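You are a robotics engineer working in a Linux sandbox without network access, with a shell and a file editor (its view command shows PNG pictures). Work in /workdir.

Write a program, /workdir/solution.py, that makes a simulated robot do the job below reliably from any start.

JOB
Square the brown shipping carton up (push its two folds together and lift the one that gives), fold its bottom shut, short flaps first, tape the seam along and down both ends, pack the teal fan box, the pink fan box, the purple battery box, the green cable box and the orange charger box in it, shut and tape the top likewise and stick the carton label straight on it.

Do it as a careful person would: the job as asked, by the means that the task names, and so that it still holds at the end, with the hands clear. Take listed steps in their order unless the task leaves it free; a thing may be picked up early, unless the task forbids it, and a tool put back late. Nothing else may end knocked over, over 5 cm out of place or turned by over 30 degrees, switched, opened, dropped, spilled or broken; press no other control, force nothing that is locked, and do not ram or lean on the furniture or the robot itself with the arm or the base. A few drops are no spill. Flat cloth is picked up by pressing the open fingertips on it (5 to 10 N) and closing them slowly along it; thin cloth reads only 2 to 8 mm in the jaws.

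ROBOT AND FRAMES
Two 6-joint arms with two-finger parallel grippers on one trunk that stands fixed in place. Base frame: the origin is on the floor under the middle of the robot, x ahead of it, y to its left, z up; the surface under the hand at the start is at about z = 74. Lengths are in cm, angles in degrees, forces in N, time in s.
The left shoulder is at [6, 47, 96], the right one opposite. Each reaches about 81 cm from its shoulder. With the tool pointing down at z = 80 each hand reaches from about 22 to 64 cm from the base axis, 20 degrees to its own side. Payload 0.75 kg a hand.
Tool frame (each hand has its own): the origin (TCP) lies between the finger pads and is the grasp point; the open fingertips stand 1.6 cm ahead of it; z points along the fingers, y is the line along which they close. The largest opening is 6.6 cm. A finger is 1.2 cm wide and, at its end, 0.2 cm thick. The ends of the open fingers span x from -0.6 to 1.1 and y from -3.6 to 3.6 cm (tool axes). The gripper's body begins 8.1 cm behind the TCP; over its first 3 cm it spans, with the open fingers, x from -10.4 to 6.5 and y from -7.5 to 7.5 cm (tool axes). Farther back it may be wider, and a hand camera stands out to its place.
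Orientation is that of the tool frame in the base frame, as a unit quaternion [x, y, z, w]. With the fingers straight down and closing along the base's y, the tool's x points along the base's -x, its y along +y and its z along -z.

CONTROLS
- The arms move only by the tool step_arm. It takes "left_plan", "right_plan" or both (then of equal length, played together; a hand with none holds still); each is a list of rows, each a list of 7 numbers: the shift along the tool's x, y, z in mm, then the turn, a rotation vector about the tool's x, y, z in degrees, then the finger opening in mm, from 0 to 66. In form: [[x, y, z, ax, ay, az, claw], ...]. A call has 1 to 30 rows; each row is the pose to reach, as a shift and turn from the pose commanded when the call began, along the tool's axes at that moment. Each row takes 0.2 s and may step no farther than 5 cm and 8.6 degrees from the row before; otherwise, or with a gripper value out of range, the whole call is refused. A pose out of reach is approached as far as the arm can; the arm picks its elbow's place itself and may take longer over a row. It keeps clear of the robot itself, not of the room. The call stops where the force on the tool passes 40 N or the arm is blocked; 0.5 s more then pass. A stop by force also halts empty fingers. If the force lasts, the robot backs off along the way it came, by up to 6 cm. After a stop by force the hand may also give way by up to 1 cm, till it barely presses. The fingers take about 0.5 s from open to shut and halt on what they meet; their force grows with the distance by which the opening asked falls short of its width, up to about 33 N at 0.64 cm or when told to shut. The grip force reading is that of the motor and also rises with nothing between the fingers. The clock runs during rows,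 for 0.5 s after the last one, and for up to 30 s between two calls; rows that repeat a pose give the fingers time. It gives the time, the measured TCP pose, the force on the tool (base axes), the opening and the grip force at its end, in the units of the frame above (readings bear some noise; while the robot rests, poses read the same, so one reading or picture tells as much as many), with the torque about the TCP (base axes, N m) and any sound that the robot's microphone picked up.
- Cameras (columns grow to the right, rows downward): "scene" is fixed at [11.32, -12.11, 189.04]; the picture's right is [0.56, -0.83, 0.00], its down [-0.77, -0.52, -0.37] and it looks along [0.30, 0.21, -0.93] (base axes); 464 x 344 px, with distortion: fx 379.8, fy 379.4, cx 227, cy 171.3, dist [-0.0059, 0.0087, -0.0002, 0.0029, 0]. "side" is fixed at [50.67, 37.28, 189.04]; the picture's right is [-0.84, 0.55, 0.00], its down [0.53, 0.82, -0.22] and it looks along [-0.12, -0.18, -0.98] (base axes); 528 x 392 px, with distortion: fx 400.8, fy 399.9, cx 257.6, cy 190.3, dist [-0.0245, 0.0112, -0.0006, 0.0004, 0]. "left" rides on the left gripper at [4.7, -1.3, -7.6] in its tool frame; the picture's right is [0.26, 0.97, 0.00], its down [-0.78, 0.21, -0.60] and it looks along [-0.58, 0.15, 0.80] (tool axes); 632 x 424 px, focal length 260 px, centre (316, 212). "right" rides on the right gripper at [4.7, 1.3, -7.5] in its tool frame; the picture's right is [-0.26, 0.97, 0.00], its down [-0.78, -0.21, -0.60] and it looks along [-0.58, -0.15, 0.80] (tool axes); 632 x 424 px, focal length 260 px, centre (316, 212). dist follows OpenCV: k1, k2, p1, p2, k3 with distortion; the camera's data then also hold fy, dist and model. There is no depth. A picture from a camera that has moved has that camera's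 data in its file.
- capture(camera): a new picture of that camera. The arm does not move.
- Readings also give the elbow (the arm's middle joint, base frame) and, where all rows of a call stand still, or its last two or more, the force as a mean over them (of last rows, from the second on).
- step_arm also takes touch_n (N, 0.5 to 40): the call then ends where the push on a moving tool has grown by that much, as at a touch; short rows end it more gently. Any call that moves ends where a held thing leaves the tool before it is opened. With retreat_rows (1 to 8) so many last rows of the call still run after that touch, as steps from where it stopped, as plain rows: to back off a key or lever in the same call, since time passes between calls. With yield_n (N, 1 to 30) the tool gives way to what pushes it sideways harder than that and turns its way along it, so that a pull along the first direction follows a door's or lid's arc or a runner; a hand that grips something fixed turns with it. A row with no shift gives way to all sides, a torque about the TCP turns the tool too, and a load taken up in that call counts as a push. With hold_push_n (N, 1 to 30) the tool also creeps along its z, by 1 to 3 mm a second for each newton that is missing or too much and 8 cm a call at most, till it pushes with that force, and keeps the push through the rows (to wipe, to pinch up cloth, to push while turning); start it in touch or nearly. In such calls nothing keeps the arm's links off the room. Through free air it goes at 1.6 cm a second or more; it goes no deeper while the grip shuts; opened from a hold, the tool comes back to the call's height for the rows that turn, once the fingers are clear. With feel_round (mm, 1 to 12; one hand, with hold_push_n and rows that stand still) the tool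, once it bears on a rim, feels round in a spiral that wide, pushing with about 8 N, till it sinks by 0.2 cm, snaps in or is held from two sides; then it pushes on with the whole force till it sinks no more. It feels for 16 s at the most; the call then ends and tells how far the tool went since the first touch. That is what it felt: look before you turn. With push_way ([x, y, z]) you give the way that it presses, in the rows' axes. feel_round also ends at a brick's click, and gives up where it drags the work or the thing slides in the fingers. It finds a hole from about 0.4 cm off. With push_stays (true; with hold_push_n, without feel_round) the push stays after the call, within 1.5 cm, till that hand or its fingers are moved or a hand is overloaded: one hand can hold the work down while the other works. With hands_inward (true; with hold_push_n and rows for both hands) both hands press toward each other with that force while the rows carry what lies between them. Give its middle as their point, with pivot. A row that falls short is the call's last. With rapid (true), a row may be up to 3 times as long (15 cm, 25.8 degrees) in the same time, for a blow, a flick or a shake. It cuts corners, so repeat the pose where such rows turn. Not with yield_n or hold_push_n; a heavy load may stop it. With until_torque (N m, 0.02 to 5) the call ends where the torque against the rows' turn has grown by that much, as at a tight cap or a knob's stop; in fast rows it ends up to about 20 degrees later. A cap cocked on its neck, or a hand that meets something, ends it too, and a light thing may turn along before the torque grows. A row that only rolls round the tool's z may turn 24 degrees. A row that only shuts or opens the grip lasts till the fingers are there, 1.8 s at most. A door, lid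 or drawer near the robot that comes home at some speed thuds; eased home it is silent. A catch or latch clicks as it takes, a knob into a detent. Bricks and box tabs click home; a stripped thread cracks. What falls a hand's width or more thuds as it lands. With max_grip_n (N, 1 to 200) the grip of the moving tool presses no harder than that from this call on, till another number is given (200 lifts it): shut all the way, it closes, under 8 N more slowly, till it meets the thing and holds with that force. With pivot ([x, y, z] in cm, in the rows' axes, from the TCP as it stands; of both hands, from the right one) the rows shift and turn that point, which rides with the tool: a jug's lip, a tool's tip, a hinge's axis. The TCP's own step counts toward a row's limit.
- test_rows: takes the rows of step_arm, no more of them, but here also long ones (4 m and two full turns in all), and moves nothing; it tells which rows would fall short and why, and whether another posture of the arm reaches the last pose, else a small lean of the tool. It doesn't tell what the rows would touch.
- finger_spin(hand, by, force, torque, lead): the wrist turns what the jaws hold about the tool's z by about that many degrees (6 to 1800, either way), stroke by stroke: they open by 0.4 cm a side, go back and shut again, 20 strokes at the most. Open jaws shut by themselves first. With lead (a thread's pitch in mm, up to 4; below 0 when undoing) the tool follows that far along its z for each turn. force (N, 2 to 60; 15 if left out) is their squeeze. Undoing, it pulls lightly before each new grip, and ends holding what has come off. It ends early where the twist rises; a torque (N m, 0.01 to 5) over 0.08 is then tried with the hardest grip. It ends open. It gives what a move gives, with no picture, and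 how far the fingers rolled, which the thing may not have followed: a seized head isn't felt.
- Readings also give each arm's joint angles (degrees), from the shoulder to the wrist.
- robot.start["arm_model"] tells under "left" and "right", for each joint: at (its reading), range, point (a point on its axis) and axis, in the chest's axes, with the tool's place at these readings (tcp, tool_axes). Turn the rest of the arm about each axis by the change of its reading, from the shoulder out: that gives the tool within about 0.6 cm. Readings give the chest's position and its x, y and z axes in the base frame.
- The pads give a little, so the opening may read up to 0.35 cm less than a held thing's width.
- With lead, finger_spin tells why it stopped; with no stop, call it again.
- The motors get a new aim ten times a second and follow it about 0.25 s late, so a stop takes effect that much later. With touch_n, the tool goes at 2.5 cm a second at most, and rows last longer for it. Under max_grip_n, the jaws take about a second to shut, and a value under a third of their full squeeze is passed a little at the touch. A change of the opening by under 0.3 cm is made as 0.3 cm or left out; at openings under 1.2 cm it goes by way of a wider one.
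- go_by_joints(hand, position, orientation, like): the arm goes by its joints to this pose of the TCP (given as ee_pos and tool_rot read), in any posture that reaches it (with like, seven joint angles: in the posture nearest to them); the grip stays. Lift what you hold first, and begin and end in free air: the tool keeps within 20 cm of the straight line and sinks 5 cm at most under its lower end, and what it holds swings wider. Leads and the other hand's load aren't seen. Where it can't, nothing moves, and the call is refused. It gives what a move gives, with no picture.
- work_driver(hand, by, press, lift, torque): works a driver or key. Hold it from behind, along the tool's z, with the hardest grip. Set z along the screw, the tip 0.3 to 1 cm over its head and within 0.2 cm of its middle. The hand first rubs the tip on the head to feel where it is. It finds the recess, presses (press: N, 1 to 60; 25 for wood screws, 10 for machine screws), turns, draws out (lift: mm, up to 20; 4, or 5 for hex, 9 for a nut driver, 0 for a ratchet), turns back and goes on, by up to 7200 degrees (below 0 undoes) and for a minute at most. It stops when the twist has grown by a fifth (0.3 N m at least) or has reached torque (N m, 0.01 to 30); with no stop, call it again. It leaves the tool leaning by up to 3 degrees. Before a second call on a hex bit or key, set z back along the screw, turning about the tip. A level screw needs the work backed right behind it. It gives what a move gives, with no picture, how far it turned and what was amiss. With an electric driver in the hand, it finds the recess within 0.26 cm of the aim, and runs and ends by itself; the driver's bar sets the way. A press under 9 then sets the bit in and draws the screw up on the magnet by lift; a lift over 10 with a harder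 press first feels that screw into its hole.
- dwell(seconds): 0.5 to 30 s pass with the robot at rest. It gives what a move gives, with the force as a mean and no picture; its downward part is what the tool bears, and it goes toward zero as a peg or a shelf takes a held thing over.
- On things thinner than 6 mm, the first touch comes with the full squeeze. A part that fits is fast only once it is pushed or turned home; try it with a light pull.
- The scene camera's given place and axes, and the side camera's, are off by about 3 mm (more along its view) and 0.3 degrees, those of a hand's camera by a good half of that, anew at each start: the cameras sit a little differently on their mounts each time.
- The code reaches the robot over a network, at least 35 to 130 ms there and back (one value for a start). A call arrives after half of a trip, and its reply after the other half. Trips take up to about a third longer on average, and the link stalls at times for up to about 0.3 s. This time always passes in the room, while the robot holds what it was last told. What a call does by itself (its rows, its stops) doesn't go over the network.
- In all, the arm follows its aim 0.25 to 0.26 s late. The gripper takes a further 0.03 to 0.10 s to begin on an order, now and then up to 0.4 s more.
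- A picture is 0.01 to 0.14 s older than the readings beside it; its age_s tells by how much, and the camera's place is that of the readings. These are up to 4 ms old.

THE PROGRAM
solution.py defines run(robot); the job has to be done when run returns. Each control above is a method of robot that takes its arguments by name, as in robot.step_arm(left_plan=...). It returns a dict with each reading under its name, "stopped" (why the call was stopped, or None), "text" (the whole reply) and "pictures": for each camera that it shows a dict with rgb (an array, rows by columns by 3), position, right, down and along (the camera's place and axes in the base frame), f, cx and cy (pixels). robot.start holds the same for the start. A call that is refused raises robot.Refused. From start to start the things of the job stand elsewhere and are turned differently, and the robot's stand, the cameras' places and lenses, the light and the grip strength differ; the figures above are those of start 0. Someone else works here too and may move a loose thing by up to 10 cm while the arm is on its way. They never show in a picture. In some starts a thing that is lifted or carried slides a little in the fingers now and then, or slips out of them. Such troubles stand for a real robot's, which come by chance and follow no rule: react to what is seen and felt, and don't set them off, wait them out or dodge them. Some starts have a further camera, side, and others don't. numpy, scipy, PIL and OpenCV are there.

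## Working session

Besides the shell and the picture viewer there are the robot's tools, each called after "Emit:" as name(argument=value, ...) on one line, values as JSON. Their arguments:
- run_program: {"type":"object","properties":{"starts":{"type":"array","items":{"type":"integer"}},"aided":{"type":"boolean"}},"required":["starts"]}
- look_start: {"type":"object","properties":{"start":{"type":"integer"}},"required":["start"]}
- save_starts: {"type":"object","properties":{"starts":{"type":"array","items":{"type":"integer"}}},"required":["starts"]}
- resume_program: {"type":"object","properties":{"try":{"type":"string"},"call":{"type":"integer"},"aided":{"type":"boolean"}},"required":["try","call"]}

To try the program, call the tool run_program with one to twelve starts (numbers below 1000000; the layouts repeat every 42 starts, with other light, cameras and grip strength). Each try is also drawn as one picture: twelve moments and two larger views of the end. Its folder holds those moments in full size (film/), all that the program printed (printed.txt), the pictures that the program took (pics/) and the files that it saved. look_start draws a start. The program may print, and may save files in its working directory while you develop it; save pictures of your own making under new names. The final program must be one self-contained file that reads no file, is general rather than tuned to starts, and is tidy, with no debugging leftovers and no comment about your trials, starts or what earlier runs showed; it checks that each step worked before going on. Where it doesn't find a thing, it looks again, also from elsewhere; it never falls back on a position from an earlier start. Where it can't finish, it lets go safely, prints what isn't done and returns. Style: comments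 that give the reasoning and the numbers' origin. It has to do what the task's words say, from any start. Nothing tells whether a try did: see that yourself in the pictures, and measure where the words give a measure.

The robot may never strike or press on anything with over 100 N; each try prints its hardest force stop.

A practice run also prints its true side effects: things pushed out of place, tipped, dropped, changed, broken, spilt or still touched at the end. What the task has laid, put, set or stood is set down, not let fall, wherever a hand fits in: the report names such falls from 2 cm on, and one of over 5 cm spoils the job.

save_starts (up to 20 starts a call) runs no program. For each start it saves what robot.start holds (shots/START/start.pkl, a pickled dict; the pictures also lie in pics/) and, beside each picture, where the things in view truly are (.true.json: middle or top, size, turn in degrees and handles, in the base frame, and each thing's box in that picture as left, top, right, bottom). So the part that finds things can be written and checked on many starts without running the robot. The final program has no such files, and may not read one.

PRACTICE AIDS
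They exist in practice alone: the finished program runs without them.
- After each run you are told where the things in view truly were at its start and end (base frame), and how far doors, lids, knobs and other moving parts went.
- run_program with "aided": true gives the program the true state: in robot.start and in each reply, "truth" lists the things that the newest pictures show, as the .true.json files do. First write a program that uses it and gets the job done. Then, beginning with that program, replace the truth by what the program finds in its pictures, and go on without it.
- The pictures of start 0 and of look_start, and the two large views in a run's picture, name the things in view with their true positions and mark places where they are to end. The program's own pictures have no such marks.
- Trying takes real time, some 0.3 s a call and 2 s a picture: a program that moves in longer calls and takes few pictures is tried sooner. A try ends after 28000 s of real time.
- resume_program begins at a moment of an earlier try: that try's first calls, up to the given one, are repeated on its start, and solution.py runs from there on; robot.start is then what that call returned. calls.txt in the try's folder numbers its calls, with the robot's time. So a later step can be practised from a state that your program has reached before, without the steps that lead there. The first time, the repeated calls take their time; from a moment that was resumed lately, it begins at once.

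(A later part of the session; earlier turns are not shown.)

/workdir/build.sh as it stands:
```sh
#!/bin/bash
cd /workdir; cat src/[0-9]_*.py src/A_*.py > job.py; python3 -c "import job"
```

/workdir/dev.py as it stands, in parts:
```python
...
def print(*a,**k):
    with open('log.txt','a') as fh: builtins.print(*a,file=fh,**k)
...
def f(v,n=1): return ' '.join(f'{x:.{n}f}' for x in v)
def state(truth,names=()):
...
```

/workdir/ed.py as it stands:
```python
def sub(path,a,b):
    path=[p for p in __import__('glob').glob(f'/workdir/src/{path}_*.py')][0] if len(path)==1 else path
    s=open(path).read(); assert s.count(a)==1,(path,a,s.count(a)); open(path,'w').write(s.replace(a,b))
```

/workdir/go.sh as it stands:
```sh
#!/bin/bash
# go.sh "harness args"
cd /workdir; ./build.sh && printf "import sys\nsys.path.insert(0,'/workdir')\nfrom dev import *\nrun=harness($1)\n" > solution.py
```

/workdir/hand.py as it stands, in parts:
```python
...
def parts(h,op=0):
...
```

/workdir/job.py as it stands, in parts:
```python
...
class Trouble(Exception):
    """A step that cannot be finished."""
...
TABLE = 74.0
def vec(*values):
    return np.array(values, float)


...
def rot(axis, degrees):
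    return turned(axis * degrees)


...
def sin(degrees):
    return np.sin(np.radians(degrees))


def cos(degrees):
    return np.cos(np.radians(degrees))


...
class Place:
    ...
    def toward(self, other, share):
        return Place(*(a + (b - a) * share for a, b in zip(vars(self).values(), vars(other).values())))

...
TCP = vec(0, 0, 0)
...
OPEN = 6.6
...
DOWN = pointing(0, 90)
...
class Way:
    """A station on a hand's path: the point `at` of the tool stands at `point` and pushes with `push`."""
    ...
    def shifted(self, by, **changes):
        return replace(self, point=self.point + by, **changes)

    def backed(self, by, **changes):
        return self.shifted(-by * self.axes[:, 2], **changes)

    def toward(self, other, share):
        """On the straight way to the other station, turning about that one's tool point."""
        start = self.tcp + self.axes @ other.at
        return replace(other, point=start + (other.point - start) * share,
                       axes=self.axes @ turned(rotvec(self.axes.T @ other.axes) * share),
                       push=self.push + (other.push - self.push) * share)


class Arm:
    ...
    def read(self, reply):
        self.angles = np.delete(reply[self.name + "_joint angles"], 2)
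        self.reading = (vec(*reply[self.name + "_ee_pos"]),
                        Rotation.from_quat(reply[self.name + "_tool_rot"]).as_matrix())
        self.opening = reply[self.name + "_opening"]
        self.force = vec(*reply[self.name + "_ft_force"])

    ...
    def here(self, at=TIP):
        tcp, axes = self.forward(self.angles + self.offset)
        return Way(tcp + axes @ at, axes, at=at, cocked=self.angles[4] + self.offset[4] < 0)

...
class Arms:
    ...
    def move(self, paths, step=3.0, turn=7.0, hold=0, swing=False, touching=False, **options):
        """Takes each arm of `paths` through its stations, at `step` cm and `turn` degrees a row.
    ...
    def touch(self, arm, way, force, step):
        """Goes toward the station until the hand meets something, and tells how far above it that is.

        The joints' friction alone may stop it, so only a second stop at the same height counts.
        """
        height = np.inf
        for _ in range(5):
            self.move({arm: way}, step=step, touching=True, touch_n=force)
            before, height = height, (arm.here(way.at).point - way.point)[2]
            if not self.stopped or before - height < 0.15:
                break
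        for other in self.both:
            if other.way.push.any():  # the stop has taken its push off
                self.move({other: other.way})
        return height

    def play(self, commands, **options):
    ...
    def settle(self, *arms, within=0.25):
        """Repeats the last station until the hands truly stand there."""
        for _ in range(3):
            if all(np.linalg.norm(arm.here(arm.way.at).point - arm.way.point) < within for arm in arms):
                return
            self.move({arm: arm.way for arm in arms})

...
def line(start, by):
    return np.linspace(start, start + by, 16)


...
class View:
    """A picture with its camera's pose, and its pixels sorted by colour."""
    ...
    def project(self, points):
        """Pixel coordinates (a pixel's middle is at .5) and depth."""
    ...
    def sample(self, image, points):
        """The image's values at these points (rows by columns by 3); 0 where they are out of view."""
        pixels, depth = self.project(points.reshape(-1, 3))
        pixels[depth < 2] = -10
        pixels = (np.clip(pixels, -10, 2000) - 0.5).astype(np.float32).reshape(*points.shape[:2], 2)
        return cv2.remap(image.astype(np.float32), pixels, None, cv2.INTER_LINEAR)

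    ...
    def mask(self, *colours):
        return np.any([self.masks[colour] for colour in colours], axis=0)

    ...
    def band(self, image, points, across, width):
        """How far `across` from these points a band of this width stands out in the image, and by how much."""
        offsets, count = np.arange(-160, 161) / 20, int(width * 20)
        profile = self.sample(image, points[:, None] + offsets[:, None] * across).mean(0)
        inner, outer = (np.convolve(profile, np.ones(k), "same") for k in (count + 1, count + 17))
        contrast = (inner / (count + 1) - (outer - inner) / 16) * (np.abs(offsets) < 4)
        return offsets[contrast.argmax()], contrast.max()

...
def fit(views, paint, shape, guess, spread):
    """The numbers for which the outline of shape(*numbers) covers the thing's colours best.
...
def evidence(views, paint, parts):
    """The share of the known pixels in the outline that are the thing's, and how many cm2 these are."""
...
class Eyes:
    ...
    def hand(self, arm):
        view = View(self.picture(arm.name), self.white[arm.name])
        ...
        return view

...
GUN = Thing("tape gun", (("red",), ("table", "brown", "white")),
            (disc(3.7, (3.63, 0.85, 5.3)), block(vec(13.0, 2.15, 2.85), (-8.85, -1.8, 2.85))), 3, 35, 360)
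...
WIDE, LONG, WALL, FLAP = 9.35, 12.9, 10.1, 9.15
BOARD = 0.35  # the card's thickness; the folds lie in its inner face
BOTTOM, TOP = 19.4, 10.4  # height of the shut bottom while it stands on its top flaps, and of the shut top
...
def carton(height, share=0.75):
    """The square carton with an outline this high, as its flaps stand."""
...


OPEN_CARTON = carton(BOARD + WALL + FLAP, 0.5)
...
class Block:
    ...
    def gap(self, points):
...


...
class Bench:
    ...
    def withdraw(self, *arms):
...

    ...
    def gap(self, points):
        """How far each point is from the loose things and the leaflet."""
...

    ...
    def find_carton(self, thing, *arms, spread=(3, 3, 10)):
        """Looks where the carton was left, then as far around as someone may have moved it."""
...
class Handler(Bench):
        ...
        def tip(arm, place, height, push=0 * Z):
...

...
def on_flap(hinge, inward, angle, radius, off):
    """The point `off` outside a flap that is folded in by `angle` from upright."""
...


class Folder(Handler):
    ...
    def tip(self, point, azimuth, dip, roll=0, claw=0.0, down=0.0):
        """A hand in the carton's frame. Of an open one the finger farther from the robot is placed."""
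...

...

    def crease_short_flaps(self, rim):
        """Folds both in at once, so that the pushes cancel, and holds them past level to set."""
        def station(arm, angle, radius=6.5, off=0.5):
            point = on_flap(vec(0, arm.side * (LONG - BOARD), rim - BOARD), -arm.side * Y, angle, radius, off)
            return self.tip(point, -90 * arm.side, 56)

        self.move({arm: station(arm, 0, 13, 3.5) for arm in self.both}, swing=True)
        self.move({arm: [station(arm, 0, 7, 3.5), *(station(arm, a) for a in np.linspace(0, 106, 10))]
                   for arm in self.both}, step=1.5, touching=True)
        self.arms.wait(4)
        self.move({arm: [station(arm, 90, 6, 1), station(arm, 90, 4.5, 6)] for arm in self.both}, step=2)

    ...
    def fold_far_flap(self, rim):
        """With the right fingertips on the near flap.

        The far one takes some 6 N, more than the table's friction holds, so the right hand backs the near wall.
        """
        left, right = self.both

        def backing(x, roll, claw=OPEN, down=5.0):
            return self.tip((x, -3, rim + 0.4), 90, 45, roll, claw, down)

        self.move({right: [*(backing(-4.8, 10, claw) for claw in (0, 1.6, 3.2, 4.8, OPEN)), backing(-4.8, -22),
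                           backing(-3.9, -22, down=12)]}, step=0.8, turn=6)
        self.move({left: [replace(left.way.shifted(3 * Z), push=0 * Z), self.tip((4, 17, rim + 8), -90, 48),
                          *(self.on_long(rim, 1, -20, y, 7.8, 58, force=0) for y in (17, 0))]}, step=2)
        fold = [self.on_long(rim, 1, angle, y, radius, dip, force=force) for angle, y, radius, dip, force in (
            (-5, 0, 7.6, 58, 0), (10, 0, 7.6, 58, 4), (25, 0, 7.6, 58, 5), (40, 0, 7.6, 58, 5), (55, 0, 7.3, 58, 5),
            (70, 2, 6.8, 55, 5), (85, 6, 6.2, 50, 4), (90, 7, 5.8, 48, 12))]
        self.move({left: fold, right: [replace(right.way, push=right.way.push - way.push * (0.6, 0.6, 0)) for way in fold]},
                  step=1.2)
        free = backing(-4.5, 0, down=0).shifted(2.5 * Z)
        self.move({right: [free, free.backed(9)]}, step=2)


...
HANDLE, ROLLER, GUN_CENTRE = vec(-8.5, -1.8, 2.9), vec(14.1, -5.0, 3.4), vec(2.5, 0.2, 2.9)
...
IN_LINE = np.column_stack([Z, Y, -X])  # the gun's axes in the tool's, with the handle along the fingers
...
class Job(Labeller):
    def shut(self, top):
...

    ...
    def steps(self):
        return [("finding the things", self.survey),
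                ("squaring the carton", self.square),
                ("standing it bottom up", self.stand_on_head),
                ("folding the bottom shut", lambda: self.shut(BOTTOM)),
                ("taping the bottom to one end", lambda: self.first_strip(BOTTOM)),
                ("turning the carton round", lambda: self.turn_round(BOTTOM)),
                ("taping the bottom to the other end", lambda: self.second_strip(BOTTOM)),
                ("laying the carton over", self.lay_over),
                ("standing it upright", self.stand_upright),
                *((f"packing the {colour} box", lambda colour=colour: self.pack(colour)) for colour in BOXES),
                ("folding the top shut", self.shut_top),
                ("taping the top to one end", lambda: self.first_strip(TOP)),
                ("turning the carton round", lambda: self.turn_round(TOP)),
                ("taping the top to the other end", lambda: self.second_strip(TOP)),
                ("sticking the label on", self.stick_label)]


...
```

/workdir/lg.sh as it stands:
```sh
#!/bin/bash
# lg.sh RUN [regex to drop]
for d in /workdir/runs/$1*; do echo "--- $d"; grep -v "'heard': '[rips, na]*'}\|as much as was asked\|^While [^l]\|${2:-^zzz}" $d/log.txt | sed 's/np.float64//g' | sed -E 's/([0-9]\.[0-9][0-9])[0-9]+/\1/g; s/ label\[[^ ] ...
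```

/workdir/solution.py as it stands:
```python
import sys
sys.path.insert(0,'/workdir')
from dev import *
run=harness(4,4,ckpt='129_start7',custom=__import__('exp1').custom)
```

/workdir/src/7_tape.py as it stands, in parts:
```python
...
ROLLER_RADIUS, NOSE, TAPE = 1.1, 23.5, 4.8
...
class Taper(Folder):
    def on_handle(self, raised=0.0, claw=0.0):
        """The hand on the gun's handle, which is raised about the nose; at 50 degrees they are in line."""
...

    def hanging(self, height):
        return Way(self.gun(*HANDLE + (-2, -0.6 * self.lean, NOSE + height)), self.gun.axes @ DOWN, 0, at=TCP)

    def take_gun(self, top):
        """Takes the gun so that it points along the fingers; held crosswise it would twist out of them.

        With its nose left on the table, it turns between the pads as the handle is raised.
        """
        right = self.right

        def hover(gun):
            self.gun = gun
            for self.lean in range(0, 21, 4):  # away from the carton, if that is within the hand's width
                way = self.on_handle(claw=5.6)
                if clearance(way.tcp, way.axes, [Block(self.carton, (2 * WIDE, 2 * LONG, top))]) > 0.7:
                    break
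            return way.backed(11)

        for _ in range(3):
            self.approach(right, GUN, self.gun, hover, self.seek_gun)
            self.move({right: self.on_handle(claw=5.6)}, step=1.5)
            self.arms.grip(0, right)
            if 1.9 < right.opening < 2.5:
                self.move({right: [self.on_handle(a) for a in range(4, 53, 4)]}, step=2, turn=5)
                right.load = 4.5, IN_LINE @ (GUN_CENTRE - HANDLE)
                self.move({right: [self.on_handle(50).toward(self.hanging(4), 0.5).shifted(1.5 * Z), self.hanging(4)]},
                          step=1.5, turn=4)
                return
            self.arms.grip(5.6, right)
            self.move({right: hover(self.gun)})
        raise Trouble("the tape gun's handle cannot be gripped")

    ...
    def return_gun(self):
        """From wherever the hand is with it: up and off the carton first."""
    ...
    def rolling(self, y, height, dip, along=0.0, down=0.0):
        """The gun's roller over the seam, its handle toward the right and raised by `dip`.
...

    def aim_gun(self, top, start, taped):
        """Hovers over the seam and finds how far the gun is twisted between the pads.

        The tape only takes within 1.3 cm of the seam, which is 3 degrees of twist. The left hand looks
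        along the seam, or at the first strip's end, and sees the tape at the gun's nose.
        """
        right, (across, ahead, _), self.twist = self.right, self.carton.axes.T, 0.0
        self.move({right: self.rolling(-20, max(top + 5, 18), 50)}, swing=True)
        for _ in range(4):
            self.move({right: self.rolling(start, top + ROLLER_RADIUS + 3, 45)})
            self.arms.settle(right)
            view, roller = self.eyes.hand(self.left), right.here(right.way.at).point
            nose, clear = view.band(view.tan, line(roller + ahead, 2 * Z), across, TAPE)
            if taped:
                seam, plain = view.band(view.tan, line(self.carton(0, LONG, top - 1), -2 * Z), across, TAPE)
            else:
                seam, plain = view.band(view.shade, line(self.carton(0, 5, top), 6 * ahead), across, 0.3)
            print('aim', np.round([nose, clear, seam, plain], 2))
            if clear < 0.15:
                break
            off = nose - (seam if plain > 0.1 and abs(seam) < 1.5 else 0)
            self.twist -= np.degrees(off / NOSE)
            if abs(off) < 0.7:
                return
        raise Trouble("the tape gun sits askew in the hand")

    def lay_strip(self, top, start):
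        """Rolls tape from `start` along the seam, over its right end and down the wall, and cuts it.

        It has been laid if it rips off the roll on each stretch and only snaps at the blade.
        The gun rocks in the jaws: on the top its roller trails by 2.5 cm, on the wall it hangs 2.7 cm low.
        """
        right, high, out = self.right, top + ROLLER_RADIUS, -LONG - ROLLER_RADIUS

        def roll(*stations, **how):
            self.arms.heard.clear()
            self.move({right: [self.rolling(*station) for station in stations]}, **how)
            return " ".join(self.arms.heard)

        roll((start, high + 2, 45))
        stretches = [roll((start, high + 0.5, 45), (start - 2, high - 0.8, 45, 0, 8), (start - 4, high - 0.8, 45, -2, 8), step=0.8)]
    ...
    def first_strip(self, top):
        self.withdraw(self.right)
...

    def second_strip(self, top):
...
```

```bash
cd /workdir; cat > /tmp/g.py <<'E'
import sys; sys.path.insert(0,'/workdir')
from dev import *
S=pickle.load(open(glob.glob('runs/130*/gunshots.pkl')[0],'rb'))
paint=(("red",),("table","brown","white","dark"))
ims=[]
for tag,d,tcp,axes,t in S:
    v=View.__new__(View); v.__dict__.update(d,sums={})
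    def shape(twist,along,across,rock):
        return [tcp+(GUN.parts[1]-HANDLE+(along,0,across))@(axes@rot(Y,twist)@rot(X,rock)@IN_LINE).T]
    o=[]
    for p in (GUN.paint,paint):
        n=fit([v],p,shape,(0,0,0,0),(25,2.5,1,8)); o.append(f(n,2)+' | '+f(evidence([v],p,shape(*n)),2))
    if t:
        dd=np.array(t['centre'])-np.array(t['handles'][0]); l=dd@axes; h=(np.array(t['handles'][0])-tcp)@axes
        builtins.print(tag,'true %.1f'%np.degrees(np.arctan2(l[0],l[2])),f(h,2),'  fit',*o,sep='   ')
    im=v.rgb.copy(); px,_=v.project(shape(*n)[0]); cv2.polylines(im,[cv2.convexHull(px.astype(np.int32))],True,(255,255,0)); 
    m=v.mask('red'); im[m]=im[m]//2+np.array([100,0,100],np.uint8); ims.append(im[:,150:470])
Image.fromarray(np.hstack([ims[k] for k in (0,2,4,11,13)])).save('/tmp/a.png')
E
python3 /tmp/g.py
```

```text
raised   true 3.0   -0.45 -0.64 0.09     fit   8.35 1.73 0.86 0.48 | 0.97 32.84   8.92 1.95 1.02 -0.42 | 0.93 33.80
mid   true 13.3   -0.22 -0.55 0.38     fit   18.98 1.79 1.18 0.26 | 0.97 33.91   19.05 1.81 1.20 0.23 | 0.97 33.97
hanging   true 13.2   -0.06 -0.46 0.76     fit   18.35 1.90 0.93 -0.06 | 0.96 31.19   21.15 1.85 1.26 -0.04 | 0.96 31.92
beside   true 12.5   0.04 -0.17 0.42     fit   19.93 1.80 1.34 -0.08 | 0.99 33.85   20.16 1.82 1.37 -0.13 | 0.97 33.97
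over   true 12.8   -0.24 -0.12 0.53     fit   20.39 1.85 1.42 0.20 | 0.98 33.66   20.45 1.86 1.44 0.18 | 0.97 33.73
back   true 12.9   0.03 -0.39 0.55     fit   15.38 1.91 0.72 0.91 | 0.96 31.64   19.86 1.84 1.20 0.91 | 0.97 32.89
raised   true 0.5   -0.10 -0.55 -0.19     fit   6.10 1.44 0.35 0.40 | 0.96 34.20   6.90 1.64 0.52 -0.69 | 0.92 35.22
a58   true 2.0   -0.06 -0.60 -0.17     fit   1.96 1.13 -0.40 -0.06 | 0.92 31.46   8.24 1.63 0.51 -1.03 | 0.90 34.48
a66   true 2.4   0.04 -0.47 -0.04     fit   -6.46 1.46 -0.23 0.77 | 0.96 32.66   7.75 2.02 0.52 -0.65 | 0.94 34.69
a74   true 2.7   0.11 -0.45 0.03     fit   -1.34 1.42 -0.81 0.78 | 0.93 32.47   7.35 2.10 0.45 -0.42 | 0.94 34.55
a82   true 0.5   0.28 -0.50 0.12     fit   -2.29 1.37 -0.84 1.42 | 0.94 32.88   6.04 2.10 0.39 0.61 | 0.95 34.47
hanging   true 1.1   0.32 -0.46 0.20     fit   -2.51 1.34 -0.76 0.50 | 0.93 33.16   6.44 2.17 0.47 -0.12 | 0.96 34.92
beside   true 0.8   0.38 -0.19 -0.03     fit   7.92 1.75 0.54 -0.31 | 0.99 33.65   7.21 2.34 0.63 -0.48 | 0.98 35.58
over   true 0.7   0.11 -0.12 0.07     fit   7.20 1.74 0.48 0.03 | 0.98 33.57   6.70 2.29 0.58 -0.31 | 0.97 35.35
back   true 0.4   0.40 -0.39 0.06     fit   6.17 1.60 0.30 0.78 | 0.98 33.19   6.30 2.10 0.46 0.01 | 0.96 35.07
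```

View /tmp/a.png

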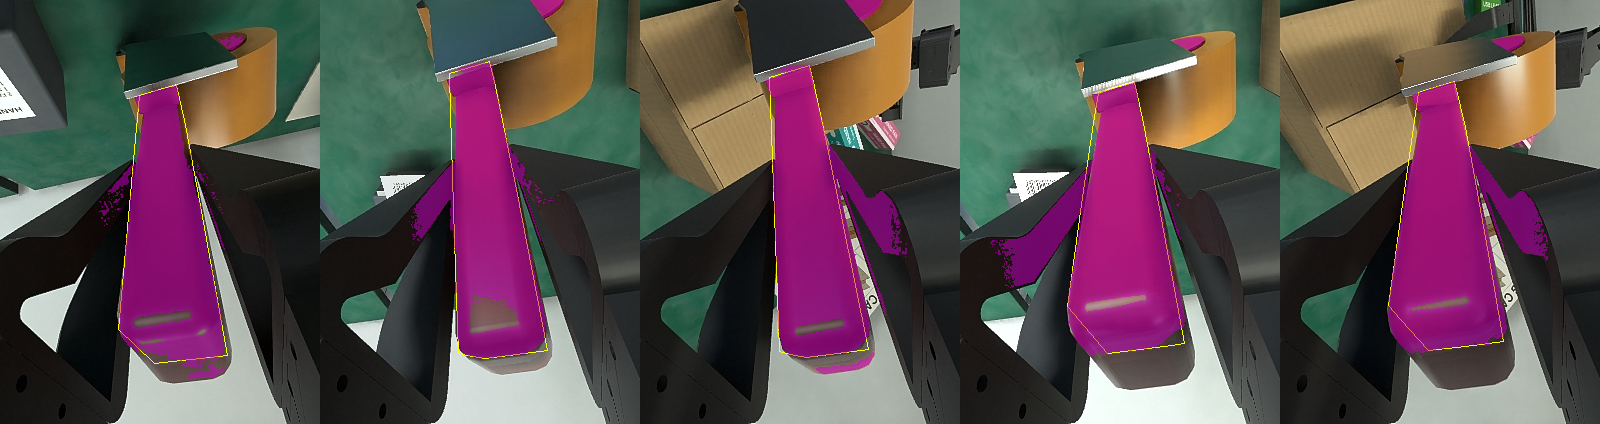

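```bash
cd /workdir; grep -h "^   !" runs/*/log.txt | sed -E "s/^ *! [0-9]+ //; s/\[\(.*//; s/[0-9]+/N/g" | sort | uniq -c | sort -rn | head -30 | cut -c1-200; cat src/8_pack.py
```

```text
     87 {'stopped in row N (right hand)': 'the force on the tool changed by as much as was asked; the c'} 
     83 {'heard': 'rip'}
     51 {'heard': 'rip, rip'}
     42 {'heard': 'snap'}
     41 {'stopped in row N (left hand)': 'the force on the tool changed by as much as was asked; the c'} 
     17 {'stopped in row N (left hand)': 'the force on the tool passed its limit at N N (the readings are from '}
     16 {'heard': 'rip, rip, rip'}
      8 {'heard': 'snap, rip'}
      4 {'stopped in row N (right hand)': 'the force on the tool passed its limit at N N (the readings are from '}
      4 {'stopped in row N (left hand)': 'the force on the tool passed its limit at N N (the readings'} 
      4 {'right hand out of reach, approached as far as the arm can': "row N (row N: the arm would meet the robot's body; short by N.N cm and"}
      4 {'heard': 'rip, snap, rip'}
      3 {'stopped in row N (right hand)': 'the force on the tool passed its limit at N N (the readings'} 
      3 {'stopped in row N (left hand)': 'the arm was blocked (hand on something outside); the command'} 
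      3 {'left hand out of reach, approached as far as the arm can': "row N (row N: the arm would meet the robot's body; short by N.N cm and"}
      2 {'heard': 'thud'}
      1 {'stopped in row N (right hand)': 'the held thing left the tool; the commanded pose is now the '} 
      1 {'stopped in row N (right hand)': 'the arm was blocked (hand on something outside); the command'} 
      1 {'stopped in row N (left hand)': 'the held thing left the tool; the commanded pose is now the measured o'}
      1 {'stopped in row N (left hand)': 'the force on the tool changed by as much as was asked; the commanded p'}


# ---------------------------------------------------------------------------------------------
# Packing
# ---------------------------------------------------------------------------------------------

FLOOR = 0.75  # the folded bottom flaps
SHELF = FLOOR + FAN[2]


@dataclass(frozen=True)
class Berth:
    """How a box is gripped, and where the middle of its bottom goes in the carton."""
    size: tuple
    point: np.ndarray
    axes: np.ndarray
    depth: float      # of the fingertips under the box's top
    dip: float = 90   # of the hand, along the box
    along: float = 0  # of the fingers from the box's middle

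    @property
    def tips(self):
        return vec(self.along, 0, self.size[2] - self.depth)

    def holding(self, point, axes, claw=0.0):
        """The hand with the box's bottom at this point."""
        grip = pointing(0, self.dip)
        return Way(point, axes @ grip, claw, at=TIP - self.tips @ grip)

    def taking(self, box, lean, claw):
        """The hand at the standing box. If it leans sideways, the box tips square to the jaws as they shut."""
        return Way(box(*self.tips + Z * claw / 4 * abs(sin(lean))), box.axes @ rot(X, lean) @ pointing(0, self.dip), claw)

    def eyeing(self, box):
        """Turned as for the grip, so that the arm's errors are the same in the look and in the grip."""
        return looking(box(0, 0, self.size[2]), box.axes @ pointing(0, self.dip), 31 - self.size[2])

    def tilted(self, by):
        """Gripped at another dip. In the carton the hand stands as before, so the box lands on one end."""
        axes = self.axes @ rot(Y, -by)
        rise = self.size[0] / 2 * (abs(axes[2, 0]) - abs(self.axes[2, 0]))
        return replace(self, dip=self.dip + by, axes=axes, point=self.point + rise * Z)


# The hand is nearly as wide as the carton, so the fans go in leaning and rock back against the long
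# walls. The flat boxes lie on them, between the short flaps' ends. The charger box is too high for
# that; the fingers only just enter the gap between the fans, so it hangs from one end to reach down.
BERTHS = dict(teal=Berth(FAN, vec(5.7, 0, FLOOR + 1.0), rot(Y, -20) @ rot(Z, -90), 3.3),
              pink=Berth(FAN, vec(-5.7, 0, FLOOR + 1.0), rot(Y, 20) @ rot(Z, -90), 3.3),
              purple=Berth(SMALL, vec(4.6, -0.7, SHELF), rot(Z, 0), 1.7, 75),
              green=Berth(SMALL, vec(-4.6, -0.7, SHELF), rot(Z, 180), 1.7, 75),
              orange=Berth(CHARGER, vec(0, 5.8, 2.5), rot(X, -30) @ rot(Z, -90), 1.1, 120, 2.5))
OVER_FLAPS = BOARD + WALL + FLAP + 2.5


class Packer(Taper):

    def choose_grip(self, colour, box):
        """Either end ahead, and leaning no more than keeps the hand off the robot, the carton and the wall."""
        blocks = *BASE, Block(self.carton, (2 * WIDE + 1, 2 * LONG + 1, OVER_FLAPS))
        leans = (0,) if SIZES[colour] == FAN else (0, -7, 7, -14, 14)

        def cost(grip):
            place, berth, lean = grip
            way = berth.taking(place, lean, OPEN)
            ways = way, *map(self.left.reaching, (way.backed(5), way.shifted(10 * Z), berth.eyeing(place)))
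            angles = [self.left.solve(way, spare=2) for way in ways]
            if any(q is None for q in angles) or np.ptp(angles, axis=0).max() > 120:
                return np.inf
            body = np.vstack([way.tcp + HAND_BODY @ way.axes.T for way in ways])
            lack = max(1 - min(self.wall - 1 - body[:, 1].max(), *(b.gap(body).min() for b in blocks)), 0)
            straight = 3 * max(16 - min(q[4] for q in angles), 0)  # a straight wrist spins at the least move
            return 30 * lack + straight + abs(berth.dip - BERTHS[colour].dip) + 1.5 * abs(lean) + abs(angles[0][5]) / 30

        return min(itertools.product((box, box.moved(yaw=180)), (BERTHS[colour].tilted(by) for by in (0, -7, 7, -14, 14)),
                                     leans), key=cost)

    def holds(self, colour):
        """The pads give by up to 0.35 cm."""
        return self.left.way.claw == 0 and -0.55 < self.left.opening - SIZES[colour][1] < 0.25

    def lift(self, arm):
        """Takes the hand straight up, until what it holds is over the carton's flaps."""
        way = replace(arm.way, push=0 * Z)
        heights = np.linspace(0, max(TABLE + OVER_FLAPS + 3 - (way.tcp + way.axes @ TIP)[2], 0), 5)
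        self.move({arm: [arm.reaching(way.shifted(height * Z)) for height in heights[1:]]}, step=2.5)

    def pick(self, colour):
        """Grips the box and tells its berth."""
        left, size = self.left, SIZES[colour]

        def hover(box):
            self.boxes[colour] = box
            place, berth, _ = self.choose_grip(colour, box)
            return left.reaching(berth.eyeing(place))

        self.approach(left, PALE_BOXES[colour], self.boxes[colour], hover, lambda views: self.seek_box(colour, views))
        place, berth, lean = self.choose_grip(colour, self.boxes[colour])
        grip = berth.taking(place, lean, min(size[1] + 1.5 + abs(lean) / 20, OPEN))
        print('grip', colour, place, berth.dip, lean)
        self.move({left: left.reaching(grip.backed(berth.depth + 1.5))})
        self.arms.settle(left, within=0.12)
        if self.arms.touch(left, grip, 8, step=1) < 0.6:
            self.arms.grip(0, left)
        if not self.holds(colour):
            self.arms.grip(grip.claw, left)
            raise Trouble(f"the fingers missed the {colour} box")
        return berth

    def stow(self, berth):
        left = self.left

        def station(height, inward=0.0):
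            point = berth.point + vec(-inward * np.sign(berth.point[0]), 0, height)
            return berth.holding(self.carton(*point), self.carton.axes @ berth.axes)

        self.find_carton(OPEN_CARTON, self.right)
        upright = pointing(self.carton.yaw + heading(berth.axes @ X), 90) @ pointing(0, berth.dip).T
        above = left.reaching(berth.holding(self.carton(0, berth.point[1] / 2 + 1, OVER_FLAPS), upright))
        self.move({left: above}, swing=True)
        self.move({left: station(8, 0.8)}, step=2)
        self.move({left: station(1.5)}, step=1)
        self.move({left: station(-0.3)}, step=0.6, touching=True)
        self.arms.grip(min(berth.size[1] + 0.7, OPEN), left)
        self.move({left: left.way.backed(berth.depth + 1)}, step=1, touching=True)
        self.move({left: left.reaching(replace(above, claw=None, at=TIP))})

    def pack(self, colour):
        for attempt in range(6):
            try:
                if not self.holds(colour):
                    berth = self.pick(colour)
                self.lift(self.left)
                return self.stow(berth)
            except Trouble as trouble:
                print('retry', trouble)
                if attempt == 5:
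                    raise
                self.lift(self.left)
```

```bash
cd /workdir; grep -n "held thing left" runs/*/log.txt | cut -c1-250; grep -l "held thing left" runs/*/printed.txt runs/*/calls.txt 2>/dev/null; grep -h "^retry\|^approach .* box" runs/129*/log.txt | head -30
```

```text
runs/099_start13/log.txt:4:   ! 260 {'stopped in row 7 (left hand)': 'the held thing left the tool; the commanded pose is now the measured o'}
runs/099_start13/log.txt:5:FAILED in 9 call 260 Trouble('the arm was stopped: stopped in row 7 (left hand): the held thing left the tool; the commanded pose is now the measured one') ['<lambda>:1503', 'pack:1475', 'pick:1452', 'move:298']
runs/129_start4/log.txt:24:   ! 125 {'stopped in row 3 (right hand)': 'the held thing left the tool; the commanded pose is now the '} [('34.6 16.9 101.3', '-0 1 -0'), ('31.3 -28.9 95.2', '-0 1 -1')]
runs/129_start4/log.txt:25:While letting go, the arm was stopped: stopped in row 3 (right hand): the held thing left the tool; the commanded pose is now the measured one.
runs/028_start13/printed.txt
runs/032_start13/printed.txt
approach teal box [ 55.2  41.7 -13.6] [ 55.1  41.6 -13.1]
approach pink box [32.8 44.5  2.3] [32.8 44.4  2. ]
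approach purple box [51.3 30.7 20.6] [51.2 30.7 21.3]
approach green box [ 27.4  53.9 -81.2] [ 27.4  53.7 -80.8]
approach orange box [44.8 53.6 15.6] [44.7 53.5 14.2]
approach teal box [46.7 40.4 23.6] [46.8 40.3 23.4]
approach pink box [46.9 54.   2.2] [46.8 53.9  2.3]
approach purple box [26.  37.3  2.7] [25.8 37.   5.4]
approach green box [ 30.3  44.1 -12.2] [ 30.4  44.  -12. ]
approach orange box [31.5 53.  23.6] [31.4 52.9 24. ]
approach teal box [49.1 30.9 -8. ] [49.6 31.  -7.3]
approach pink box [55.6 47.1 15.6] [55.7 46.8 14.8]
approach purple box [39.3 47.9 -7.7] [39.3 47.5 -8.7]
approach green box [31.  39.6 -3.1] [31.2 39.3 -4.5]
approach orange box [30.2 54.2 85.8] [30.  54.1 86.1]
```

```bash
cd /workdir; cat > /tmp/e.py <<'E'
import sys; sys.path.insert(0,'/workdir')
from ed import sub
sub('7','''    def hanging(self, height):
        return Way(self.gun(*HANDLE + (-2, -0.6 * self.lean, NOSE + height)), self.gun.axes @ DOWN, 0, at=TCP)
''','''    def hanging(self, height):
        return Way(self.gun(*HANDLE + (-2, -0.6 * self.lean, NOSE + height)), self.gun.axes @ DOWN, 0, at=TCP)

    def dragging(self, raised):
        """On the way from in line to hanging, at the height at which the nose still bears on the table."""
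        way = self.on_handle(50).toward(self.hanging(0), (raised - 50) / 40)
        return way.shifted(Z * (TABLE + NOSE * sin(raised) + HANDLE[2] * cos(raised) - way.point[2]))
''')
sub('7','''        With its nose left on the table, it turns between the pads as the handle is raised.
''','''        With its nose left on the table, it turns between the pads as the handle is raised. The pads
        hold so little twist that the nose must stay down until the gun hangs nearly plumb.
''')
sub('7','''                self.move({right: [self.on_handle(50).toward(self.hanging(4), 0.5).shifted(1.5 * Z), self.hanging(4)]},
                          step=1.5, turn=4)
''','''                self.move({right: [*map(self.dragging, (58, 66, 74, 82)), self.hanging(4)]}, step=1.5, turn=4)
''')
s=open('/workdir/src/7_tape.py').read()
s=s[:s.index('    def aim_gun')]+'''    def aim_gun(self, top, start, taped):
        """Hovers over the seam and finds how far the gun is twisted between the pads.

        The tape only takes within 1.3 cm of the seam, which is 3 degrees of twist. The left hand looks
        along the seam, or at the first strip's end, and sees the tape at the gun's nose.
        """
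        right, (across, ahead, _), self.twist = self.right, self.carton.axes.T, 0.0
        self.move({right: self.rolling(-20, max(top + 5, 18), 50)}, swing=True)
        for _ in range(4):
            self.move({right: self.rolling(start - 1, top + ROLLER_RADIUS + 3, 45)})
            self.arms.settle(right)
            view, roller = self.eyes.hand(self.left), right.here(right.way.at).point
            nose, clear = view.band(view.tan, line(roller + ahead, 2 * Z), across, TAPE)
            if taped:
                seam, plain = view.band(view.tan, line(self.carton(0, LONG, top - 1), -2 * Z), across, TAPE)
            else:
                seam, plain = view.band(view.shade, line(self.carton(0, 5, top), 6 * ahead), across, 0.3)
            print('aim', np.round([nose, clear, seam, plain], 2), right.force)
            if clear < 0.15:
                raise Trouble("the tape gun sits askew in the hand")
            off = nose - (seam if plain > 0.1 and abs(seam) < 2 else 0)
            self.twist -= np.degrees(off / NOSE)
            if abs(off) < 0.7:
                return

    def lay_strip(self, top, start):
        """Rolls tape from `start` along the seam, over its right end and down the wall, and cuts it.

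        The gun rocks in the jaws: on the top its roller trails by 2.5 cm, on the wall it hangs 2.7 cm low.
        """
        right, high, out = self.right, top + ROLLER_RADIUS, -LONG - ROLLER_RADIUS

        def roll(*stations, **how):
            self.move({right: [self.rolling(*station) for station in stations]}, **how)
            return right.here(right.way.at).point[2] - right.way.point[2]

        roll((start, high + 2, 45))
        self.arms.heard.clear()
        roll((start, high + 0.5, 45), (start - 2, high - 0.8, 45, 0, 8), (start - 4, high - 0.8, 45, -2, 8), step=0.8)
        if "rip" not in " ".join(self.arms.heard):  # no tape comes off the roll
            roll((start - 4, high + 3, 45))
            return
        roll((-5, high - 0.8, 45, -3, 8), (out - 0.5, high - 0.8, 36, -1, 8), step=1)
        for past in (2.6, 3.6, 4.6):  # until the roller is not held up by the top any more
            roll((out - past, high + 0.4, 31, -2, 1), step=0.6)
            held = roll((out - past + 0.5, top - 0.7, 30, 0, 1), step=0.8, hold=1)
            print('corner', past, held, right.force)
            if held < 0.7:
                break
        roll((out + 0.4, top - 0.7, 30, 6, 2), (out + 0.4, top - 1.3, 30, 6, 3), step=0.8)
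        low = max(top - 5.5, 7)  # where the nose still clears the table
        roll((out + 0.4, low, 30, 6, 3), step=1)
        roll((out - 0.6, low - 0.3, 48, 4, 3), (out - 2.2, low - 0.5, 65, 3, 2), step=1.5, turn=4)
        roll((out - 4, low - 0.5, 65, 0, 1), (out - 9, low - 0.5, 65), step=1.5)
        print('strip', self.arms.heard)

    def see_tape(self, top):
        """Looks at the seam's right half and tells how far from its middle on it is taped without a gap."""
        self.withdraw(self.right)
        view = self.find_carton(carton(top), self.right)[-1]
        way = np.arange(0, LONG + 6, 0.2)
        tan = view.sample(view.tan, np.array([[self.carton(x, -min(s, LONG), top - max(s - LONG, 0)) for s in way]
                                              for x in (-4, -1, 0, 1, 4)]))
        bare = (np.median(tan[1:4], axis=0) - tan[::4].min(0) < 0.1) & (np.abs(way - LONG) > 1)
        print('taped', way[bare].min(initial=way[-1]), np.round((np.median(tan[1:4], axis=0) - tan[::4].min(0))[::4] * 100).astype(int))
        return way[bare].min(initial=way[-1])

    def hold_down(self, top):
        """The left fingertips astride the seam's left end, so that the tape does not drag the carton."""
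        astride = self.tip((OPEN / 2, LONG - 1.6, top), -90, 38, claw=OPEN)
        self.move({self.left: astride.shifted(4 * Z)}, swing=True)
        self.move({self.left: [astride, replace(astride, push=-12 * Z)]}, step=1.2)

    def release(self):
        if self.left.way.push.any():
            free = self.left.way.shifted(3 * Z, push=0 * Z)
            self.move({self.left: [free, free.backed(6)]})
        self.withdraw(self.left)

    def tape_right_end(self, top, second):
        """The left hand holds the flaps down, and does not let go of them while they are not taped."""
        start = 8 if second else 3
        for tries in range(5):
            taped = self.see_tape(top)
            if taped > LONG + 5:
                self.release()
                self.find_carton(carton(top), *self.both)
                return
            if tries and (second or taped > 4):
                self.release()
            if not self.left.way.push.any():
                self.hold_down(top)
            try:
                self.take_gun(top)
                self.aim_gun(top, start, second)
                self.lay_strip(top, start)
            except Trouble as trouble:
                print(f"While taping, {trouble}.")
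                self.arms.push_again()
            self.return_gun()
        raise Trouble("the tape does not take")
'''
open('/workdir/src/7_tape.py','w').write(s)
sub('A','lambda: self.first_strip(BOTTOM)','lambda: self.tape_right_end(BOTTOM, False)')
sub('A','lambda: self.second_strip(BOTTOM)','lambda: self.tape_right_end(BOTTOM, True)')
sub('A','lambda: self.first_strip(TOP)','lambda: self.tape_right_end(TOP, False)')
sub('A','lambda: self.second_strip(TOP)','lambda: self.tape_right_end(TOP, True)')
sub('1','''        for other in self.both:
            if other.way.push.any():  # the stop has taken its push off
                self.move({other: other.way})
        return height
''','''        self.push_again()
        return height

    def push_again(self):
        """A stop of one hand takes the other's push off as well."""
        for arm in self.both:
            if arm.way.push.any():
                self.move({arm: arm.way})
''')
sub('6','''(70, 2, 6.8, 55, 5), (85, 6, 6.2, 50, 4), (90, 7, 5.8, 48, 12))]''','''(70, 2, 6.8, 55, 5), (85, 6, 6.2, 48, 4), (90, 7.5, 5.8, 40, 12))]''')
sub('6','''    def crease_short_flaps(self, rim):''','''    def spread_long_flaps(self, rim, bend=-20):
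        """A long flap that leans in by only two degrees locks the short ones, so both are first bent outward."""
        def station(arm, angle, radius=7.4, force=0.0):
            hinge, inward = vec(arm.side * (WIDE - BOARD), 0, rim), -arm.side * X
            return replace(self.tip(on_flap(hinge, inward, angle, radius, -0.6), -90 * arm.side, 60),
                           push=self.carton.axes @ on_flap(0 * Z, inward, angle, 0, force))

        self.move({arm: station(arm, 12, 14) for arm in self.both}, swing=True)
        self.move({arm: [station(arm, 18, 10.5), station(arm, 18), station(arm, 5), station(arm, -5, force=5),
                         station(arm, bend, force=5)] for arm in self.both}, step=1.5, hold=2)
        self.move({arm: [station(arm, 10), station(arm, 10, 14)] for arm in self.both}, step=1.5)

    def crease_short_flaps(self, rim):''')
E
python3 /tmp/e.py; cat > exp1.py <<'E'
from dev import *
def custom(J,P):
    J.boxes.clear(); J.withdraw(*J.both); J.find_carton(OPEN_CARTON,*J.both)
    for bend in (-12,-20,-28):
        J.spread_long_flaps(TOP-BOARD,bend)
        J.withdraw(*J.both); J.find_carton(OPEN_CARTON,*J.both)
        print('bend',bend,state(P.truth),[(t['name'][22:],t['now']) for t in P.truth if 'top flap' in t['name']])
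    J.shut(TOP); J.tape_right_end(TOP,False)
E
./go.sh "14,14,ckpt='129_start5',custom=__import__('exp1').custom,log=(14,),peek=(14,),cams=['scene'],every=lambda w:'spread' in w"
```

```text
(no output)
```

Emit:
resume_program(try="129_start5", call=318, aided=true)

```text
start 5: the program ran to its end; ended at 648 s after 96 calls; force stops 0; side effects: none; picture: runs/131_start5/film.png
truly, at the start (base frame, cm): brown shipping carton middle [39.0, 14.0, 74.2], turned -90.0 degrees; teal fan box middle [55.5, 41.6, 77.3], turned -13.0 degrees; brown shipping carton inside top [34.5, 14.0, 83.3], turned -90.0 degrees; pink fan box middle [33.2, 44.3, 77.3], turned 2.0 degrees; purple battery box middle [51.7, 30.7, 75.2], turned 22.0 degrees; green cable box middle [28.0, 53.7, 75.2], turned 99.0 degrees; orange charger box middle [45.2, 53.6, 75.7], turned -165.0 degrees; carton label middle [49.5, -39.0, 81.5], turned -90.0 degrees; brown shipping carton back wall middle [39.0, -4.0, 75.2], turned to 178.0 degrees (shut 90.0, open 0.0); brown shipping carton back bottom flap middle [29.4, -4.0, 75.2], turned to 0.0 degrees (shut 90.0, open 0.0); brown shipping carton right wall middle [39.0, -7.5, 74.5], turned to 2.0 degrees (shut 90.0, open 0.0); brown shipping carton right bottom flap middle [29.8, -7.5, 74.5], turned to -0.0 degrees (shut 90.0, open 0.0); brown shipping carton back top flap middle [48.6, -4.0, 75.2], turned to 0.0 degrees (shut 90.0, open 0.0); brown shipping carton front bottom flap middle [29.4, 14.0, 74.2], turned to 0.0 degrees (shut 90.0, open 0.0); brown shipping carton left wall middle [39.0, 17.5, 74.9], turned to 2.0 degrees (shut 90.0, open 0.0); brown shipping carton left bottom flap middle [29.8, 17.5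, 74.9], turned to 0.0 degrees (shut 90.0, open 0.0)
truly, at the end (base frame, cm): brown shipping carton middle [30.4, 3.8, 79.2], turned 91.0 degrees; carton label middle [49.5, -39.0, 81.5], turned -90.0 degrees; brown shipping carton right top flap middle [39.3, 12.0, 83.9], turned to 90.0 degrees (shut 90.0, open 0.0); brown shipping carton left top flap middle [39.8, -4.2, 83.9], turned to 90.0 degrees (shut 90.0, open 0.0); brown shipping carton right wall middle [39.3, 16.6, 79.2], turned to 90.5 degrees (shut 90.0, open 0.0); brown shipping carton left wall middle [39.9, -8.8, 79.2], turned to 90.5 degrees (shut 90.0, open 0.0); red tape gun middle [39.6, -25.5, 76.9], turned 12.0 degrees; brown shipping carton front top flap middle [34.9, 3.9, 84.3], turned to 90.3 degrees (shut 90.0, open 0.0); brown shipping carton back top flap middle [44.2, 3.9, 84.3], turned to 90.3 degrees (shut 90.0, open 0.0); label feeder middle [52.1, -39.0, 77.7], turned -90.0 degrees; brown shipping carton back wall middle [48.7, 4.0, 79.2], turned to 89.5 degrees (shut 90.0, open 0.0)
truly, parts that move: brown shipping carton back wall turns from 90 (shut) to 0 (open) degrees: 178 at the start, 45 to 178 on the way, 89.5 at the end; brown shipping carton back bottom flap turns from 90 (shut) to 0 (open) degrees: 0 at the start, -1.2 to 90.3 on the way, 90 at the end; brown shipping carton right wall turns from 90 (shut) to 0 (open) degrees: 2 at the start, 2 to 135 on the way, 90.5 at the end; brown shipping carton right bottom flap turns from 90 (shut) to 0 (open) degrees: -0 at the start, -1.4 to 110.3 on the way, 89.8 at the end; brown shipping carton back top flap turns from 90 (shut) to 0 (open) degrees: 0 at the start, -28.8 to 90.3 on the way, 90.3 at the end; brown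 shipping carton front bottom flap turns from 90 (shut) to 0 (open) degrees: 0 at the start, 0 to 90.3 on the way, 90 at the end; brown shipping carton left wall turns from 90 (shut) to 0 (open) degrees: 2 at the start, 2 to 135 on the way, 90.5 at the end; brown shipping carton left bottom flap turns from 90 (shut) to 0 (open) degrees: 0 at the start, -0.9 to 109.8 on the way, 89.8 at the end
```

```bash
cd /workdir; W=260 ./lg.sh 131
```

```text
--- /workdir/runs/131_start5
resumed, hands off by 0.02 C[30.1 3.5 79.2]91/90 btf4 ftf-3
#325 spread_long_flaps:1275 L e[-0.1 0.0 -0.6] F[-4 4 -0] o0.0 R e[-0.3 0.0 0.2] F[-3 -6 -2] o0.0 | C[30.1 3.5 79.2]91/90 btf4 ftf-3
#327 spread_long_flaps:1276 L e[0.4 0.1 -0.1] F[-10 4 -0] o0.0 R e[-0.1 0.0 -0.3] F[7 6 -1] o0.0 | C[30.1 3.5 79.2]91/90 btf-15 ftf-17
#329 spread_long_flaps:1278 L e[0.4 0.1 -0.7] F[1 -1 -3] o0.0 R e[0.1 -0.1 -0.6] F[1 1 -3] o0.0 | C[30.1 3.5 79.2]91/90 ftf-5
bend -12 C[30.1 3.5 79.2]91/90 ftf-5 [('left top flap', 0.9), ('right top flap', 0.0), ('front top flap', -5.2), ('back top flap', -2.2)]
#336 spread_long_flaps:1275 L e[0.4 0.4 -0.4] F[-4 4 -1] o0.0 R e[0.0 0.3 -0.3] F[-3 -6 -1] o0.0 | C[30.1 3.5 79.2]91/90 ftf-5
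#338 spread_long_flaps:1276 L e[0.2 0.2 -0.5] F[-11 6 1] o0.0 R e[-0.3 -0.3 -0.4] F[10 9 0] o0.0 | C[30.1 3.5 79.2]91/90 btf-22 ftf-23
#340 spread_long_flaps:1278 L e[0.0 -0.0 -0.9] F[1 -1 -2] o0.0 R e[0.0 -0.2 -0.6] F[1 2 -2] o0.0 | C[30.1 3.5 79.2]91/90 btf-7 ftf-8
bend -20 C[30.1 3.5 79.2]91/90 btf-7 ftf-8 [('left top flap', 0.8), ('right top flap', 0.0), ('front top flap', -7.9), ('back top flap', -7.4)]
#347 spread_long_flaps:1275 L e[-0.3 0.1 -0.4] F[-4 4 -0] o0.0 R e[-0.4 -0.2 -0.2] F[-3 -4 -1] o0.0 | C[30.1 3.5 79.2]91/90 btf-7 ftf-8
#349 spread_long_flaps:1276 L e[0.3 0.4 -0.5] F[-13 6 2] o0.0 R e[0.1 0.0 -0.3] F[9 8 -0] o0.0 | C[30.2 3.5 79.2]91/90 btf-29 ftf-27
#351 spread_long_flaps:1278 L e[0.3 -0.0 -1.0] F[0 -2 -3] o0.0 R e[0.1 0.1 -0.6] F[-1 1 -3] o0.0 | C[30.2 3.5 79.2]91/90 btf-12 ftf-10
bend -28 C[30.2 3.5 79.2]91/90 btf-12 ftf-10 [('left top flap', 0.8), ('right top flap', 0.0), ('front top flap', -10.2), ('back top flap', -11.5)]
taped 0.0 [ 0  0  0  0  0  0  0  0  0  1  1 -1 -1  1  0  1  0  1  0  1 -1  0  1  1]
approach tape gun [ 39.5 -25.5  10.3] [ 39.5 -25.2  11. ]
aim [3.  0.5 0.1 0.5] [-5.3 -3.3 -5.7]
aim [-0.1  0.6  0.1  0.5] [-5.7 -4.7 -6. ]
corner 2.6 -0.32 [ 0.2 -0.6 -1.3]
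strip ['rip, rip', 'rip, rip', 'rip', 'snap, rip', 'snap']
taped 18.8 [32 31 31 31 30 30 29 30 30 30 30 29 30 30 30 33 21 33 34 35 34 33 33 35]
```

```bash
cd /workdir; python3 - <<'E'
from ed import sub
sub('6','def spread_long_flaps(self, rim, bend=-20):','def spread_long_flaps(self, rim):')
sub('6','station(arm, bend, force=5)','station(arm, -15, force=5)')
sub('7','(TABLE + NOSE * sin(raised)','(TABLE + 0.2 + NOSE * sin(raised)')
sub('5','''        go((0, 0, 0), (0, 0, 0, 10), step=0.8, hold=1)
        go((0, 3, 0, 10), step=1.2)
        go(*((pitch, 3, 0, 10) for pitch in range(10, 91, 20)), step=2)
        go((90, -0.5, 0, 10), step=1, hold=1)
''','''        F = 18
        go((0, 0, 0), (0, 0, 0, F), step=0.8, hold=1)
        go((0, 3, 0, F), step=1.2)
        for pitch in range(10, 91, 20): go((pitch, 3, 0, F), step=2)
        go((90, -0.5, 0, F), step=1, hold=1)
''')
E
./go.sh "7,7,ckpt='129_start9',log=(7,),peek=(7,),cams=['scene'],size=36"
```

```text
(no output)
```

Emit:
resume_program(try="129_start9", call=245, aided=true)

```text
start 9: the program ran to its end; ended at 428 s after 29 calls; force stops 0; side effects: none; picture: runs/132_start9/film.png
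truly, at the start (base frame, cm): brown shipping carton middle [41.5, 10.3, 74.2], turned -113.0 degrees; teal fan box middle [49.7, 35.2, 77.3], turned 0.0 degrees; brown shipping carton inside top [37.4, 12.0, 83.3], turned -113.0 degrees; pink fan box middle [44.0, 43.9, 77.3], turned 7.0 degrees; purple battery box middle [27.2, 49.2, 75.2], turned -102.0 degrees; green cable box middle [32.3, 30.3, 75.2], turned -36.0 degrees; orange charger box middle [50.3, 54.1, 75.7], turned -92.0 degrees; carton label middle [50.3, -41.0, 81.5], turned -77.0 degrees; brown shipping carton back wall middle [34.6, -6.3, 75.2], turned to 178.0 degrees (shut 90.0, open 0.0); brown shipping carton back bottom flap middle [25.7, -2.6, 75.2], turned to 0.0 degrees (shut 90.0, open 0.0); brown shipping carton right wall middle [33.2, -9.6, 74.5], turned to 2.0 degrees (shut 90.0, open 0.0); brown shipping carton back top flap middle [43.5, -10.0, 75.2], turned to 0.0 degrees (shut 90.0, open 0.0); brown shipping carton right bottom flap middle [24.7, -6.0, 74.5], turned to -0.0 degrees (shut 90.0, open 0.0); brown shipping carton right top flap middle [41.8, -13.1, 74.5], turned to -0.0 degrees (shut 90.0, open 0.0); brown shipping carton front bottom flap middle [32.6, 14.0, 74.2], turned to 0.0 degrees (shut 90.0, open 0.0); brown shipping carton left wall middle [42.8, 13.5, 74.9], turned to 2.0 degrees (shut 90.0, open 0.0)
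truly, at the end (base frame, cm): brown shipping carton middle [39.7, 4.0, 74.2], turned 91.0 degrees; teal fan box middle [49.9, 35.1, 77.3], turned 1.0 degrees; pink fan box middle [44.0, 43.9, 77.3], turned 7.0 degrees; purple battery box middle [27.2, 49.2, 75.2], turned -102.0 degrees; green cable box middle [33.0, 34.5, 75.2], turned -10.0 degrees; orange charger box middle [50.3, 54.1, 75.7], turned -92.0 degrees; carton label middle [50.3, -41.0, 81.5], turned -77.0 degrees; brown shipping carton right top flap middle [30.3, 16.4, 83.4], turned to 0.1 degrees (shut 90.0, open 0.0); brown shipping carton left top flap middle [30.6, -8.9, 83.4], turned to 0.1 degrees (shut 90.0, open 0.0); brown shipping carton back top flap middle [30.1, 3.7, 92.5], turned to 0.8 degrees (shut 90.0, open 0.0); brown shipping carton right wall middle [39.5, 16.6, 83.4], turned to 90.4 degrees (shut 90.0, open 0.0); brown shipping carton left wall middle [39.9, -8.8, 83.4], turned to 90.4 degrees (shut 90.0, open 0.0); brown shipping carton back wall middle [39.7, 3.8, 92.5], turned to 89.6 degrees (shut 90.0, open 0.0); brown shipping carton back bottom flap middle [44.8, 3.9, 88.0], turned to 90.1 degrees (shut 90.0, open 0.0); red tape gun middle [48.9, -26.8, 76.9], turned -4.0 degrees; brown shipping carton front bottom flap middle [44.8, 4.0, 78.7], turned to 90.2 degrees (shut 90.0, open 0.0)
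truly, parts that move: brown shipping carton back wall turns from 90 (shut) to 0 (open) degrees: 178 at the start, 45 to 178 on the way, 89.6 at the end; brown shipping carton back bottom flap turns from 90 (shut) to 0 (open) degrees: 0 at the start, -1.5 to 90.3 on the way, 90.1 at the end; brown shipping carton right wall turns from 90 (shut) to 0 (open) degrees: 2 at the start, 2 to 135 on the way, 90.4 at the end; brown shipping carton back top flap turns from 90 (shut) to 0 (open) degrees: 0 at the start, 0 to 1.2 on the way, 0.8 at the end; brown shipping carton right bottom flap turns from 90 (shut) to 0 (open) degrees: -0 at the start, -0.8 to 110.8 on the way, 90 at the end; brown shipping carton right top flap turns from 90 (shut) to 0 (open) degrees: -0 at the start, -0 to 0.1 on the way, 0.1 at the end; brown shipping carton front bottom flap turns from 90 (shut) to 0 (open) degrees: 0 at the start, 0 to 90.3 on the way, 90.2 at the end; brown shipping carton left wall turns from 90 (shut) to 0 (open) degrees: 2 at the start, 2 to 135 on the way, 90.4 at the end
```

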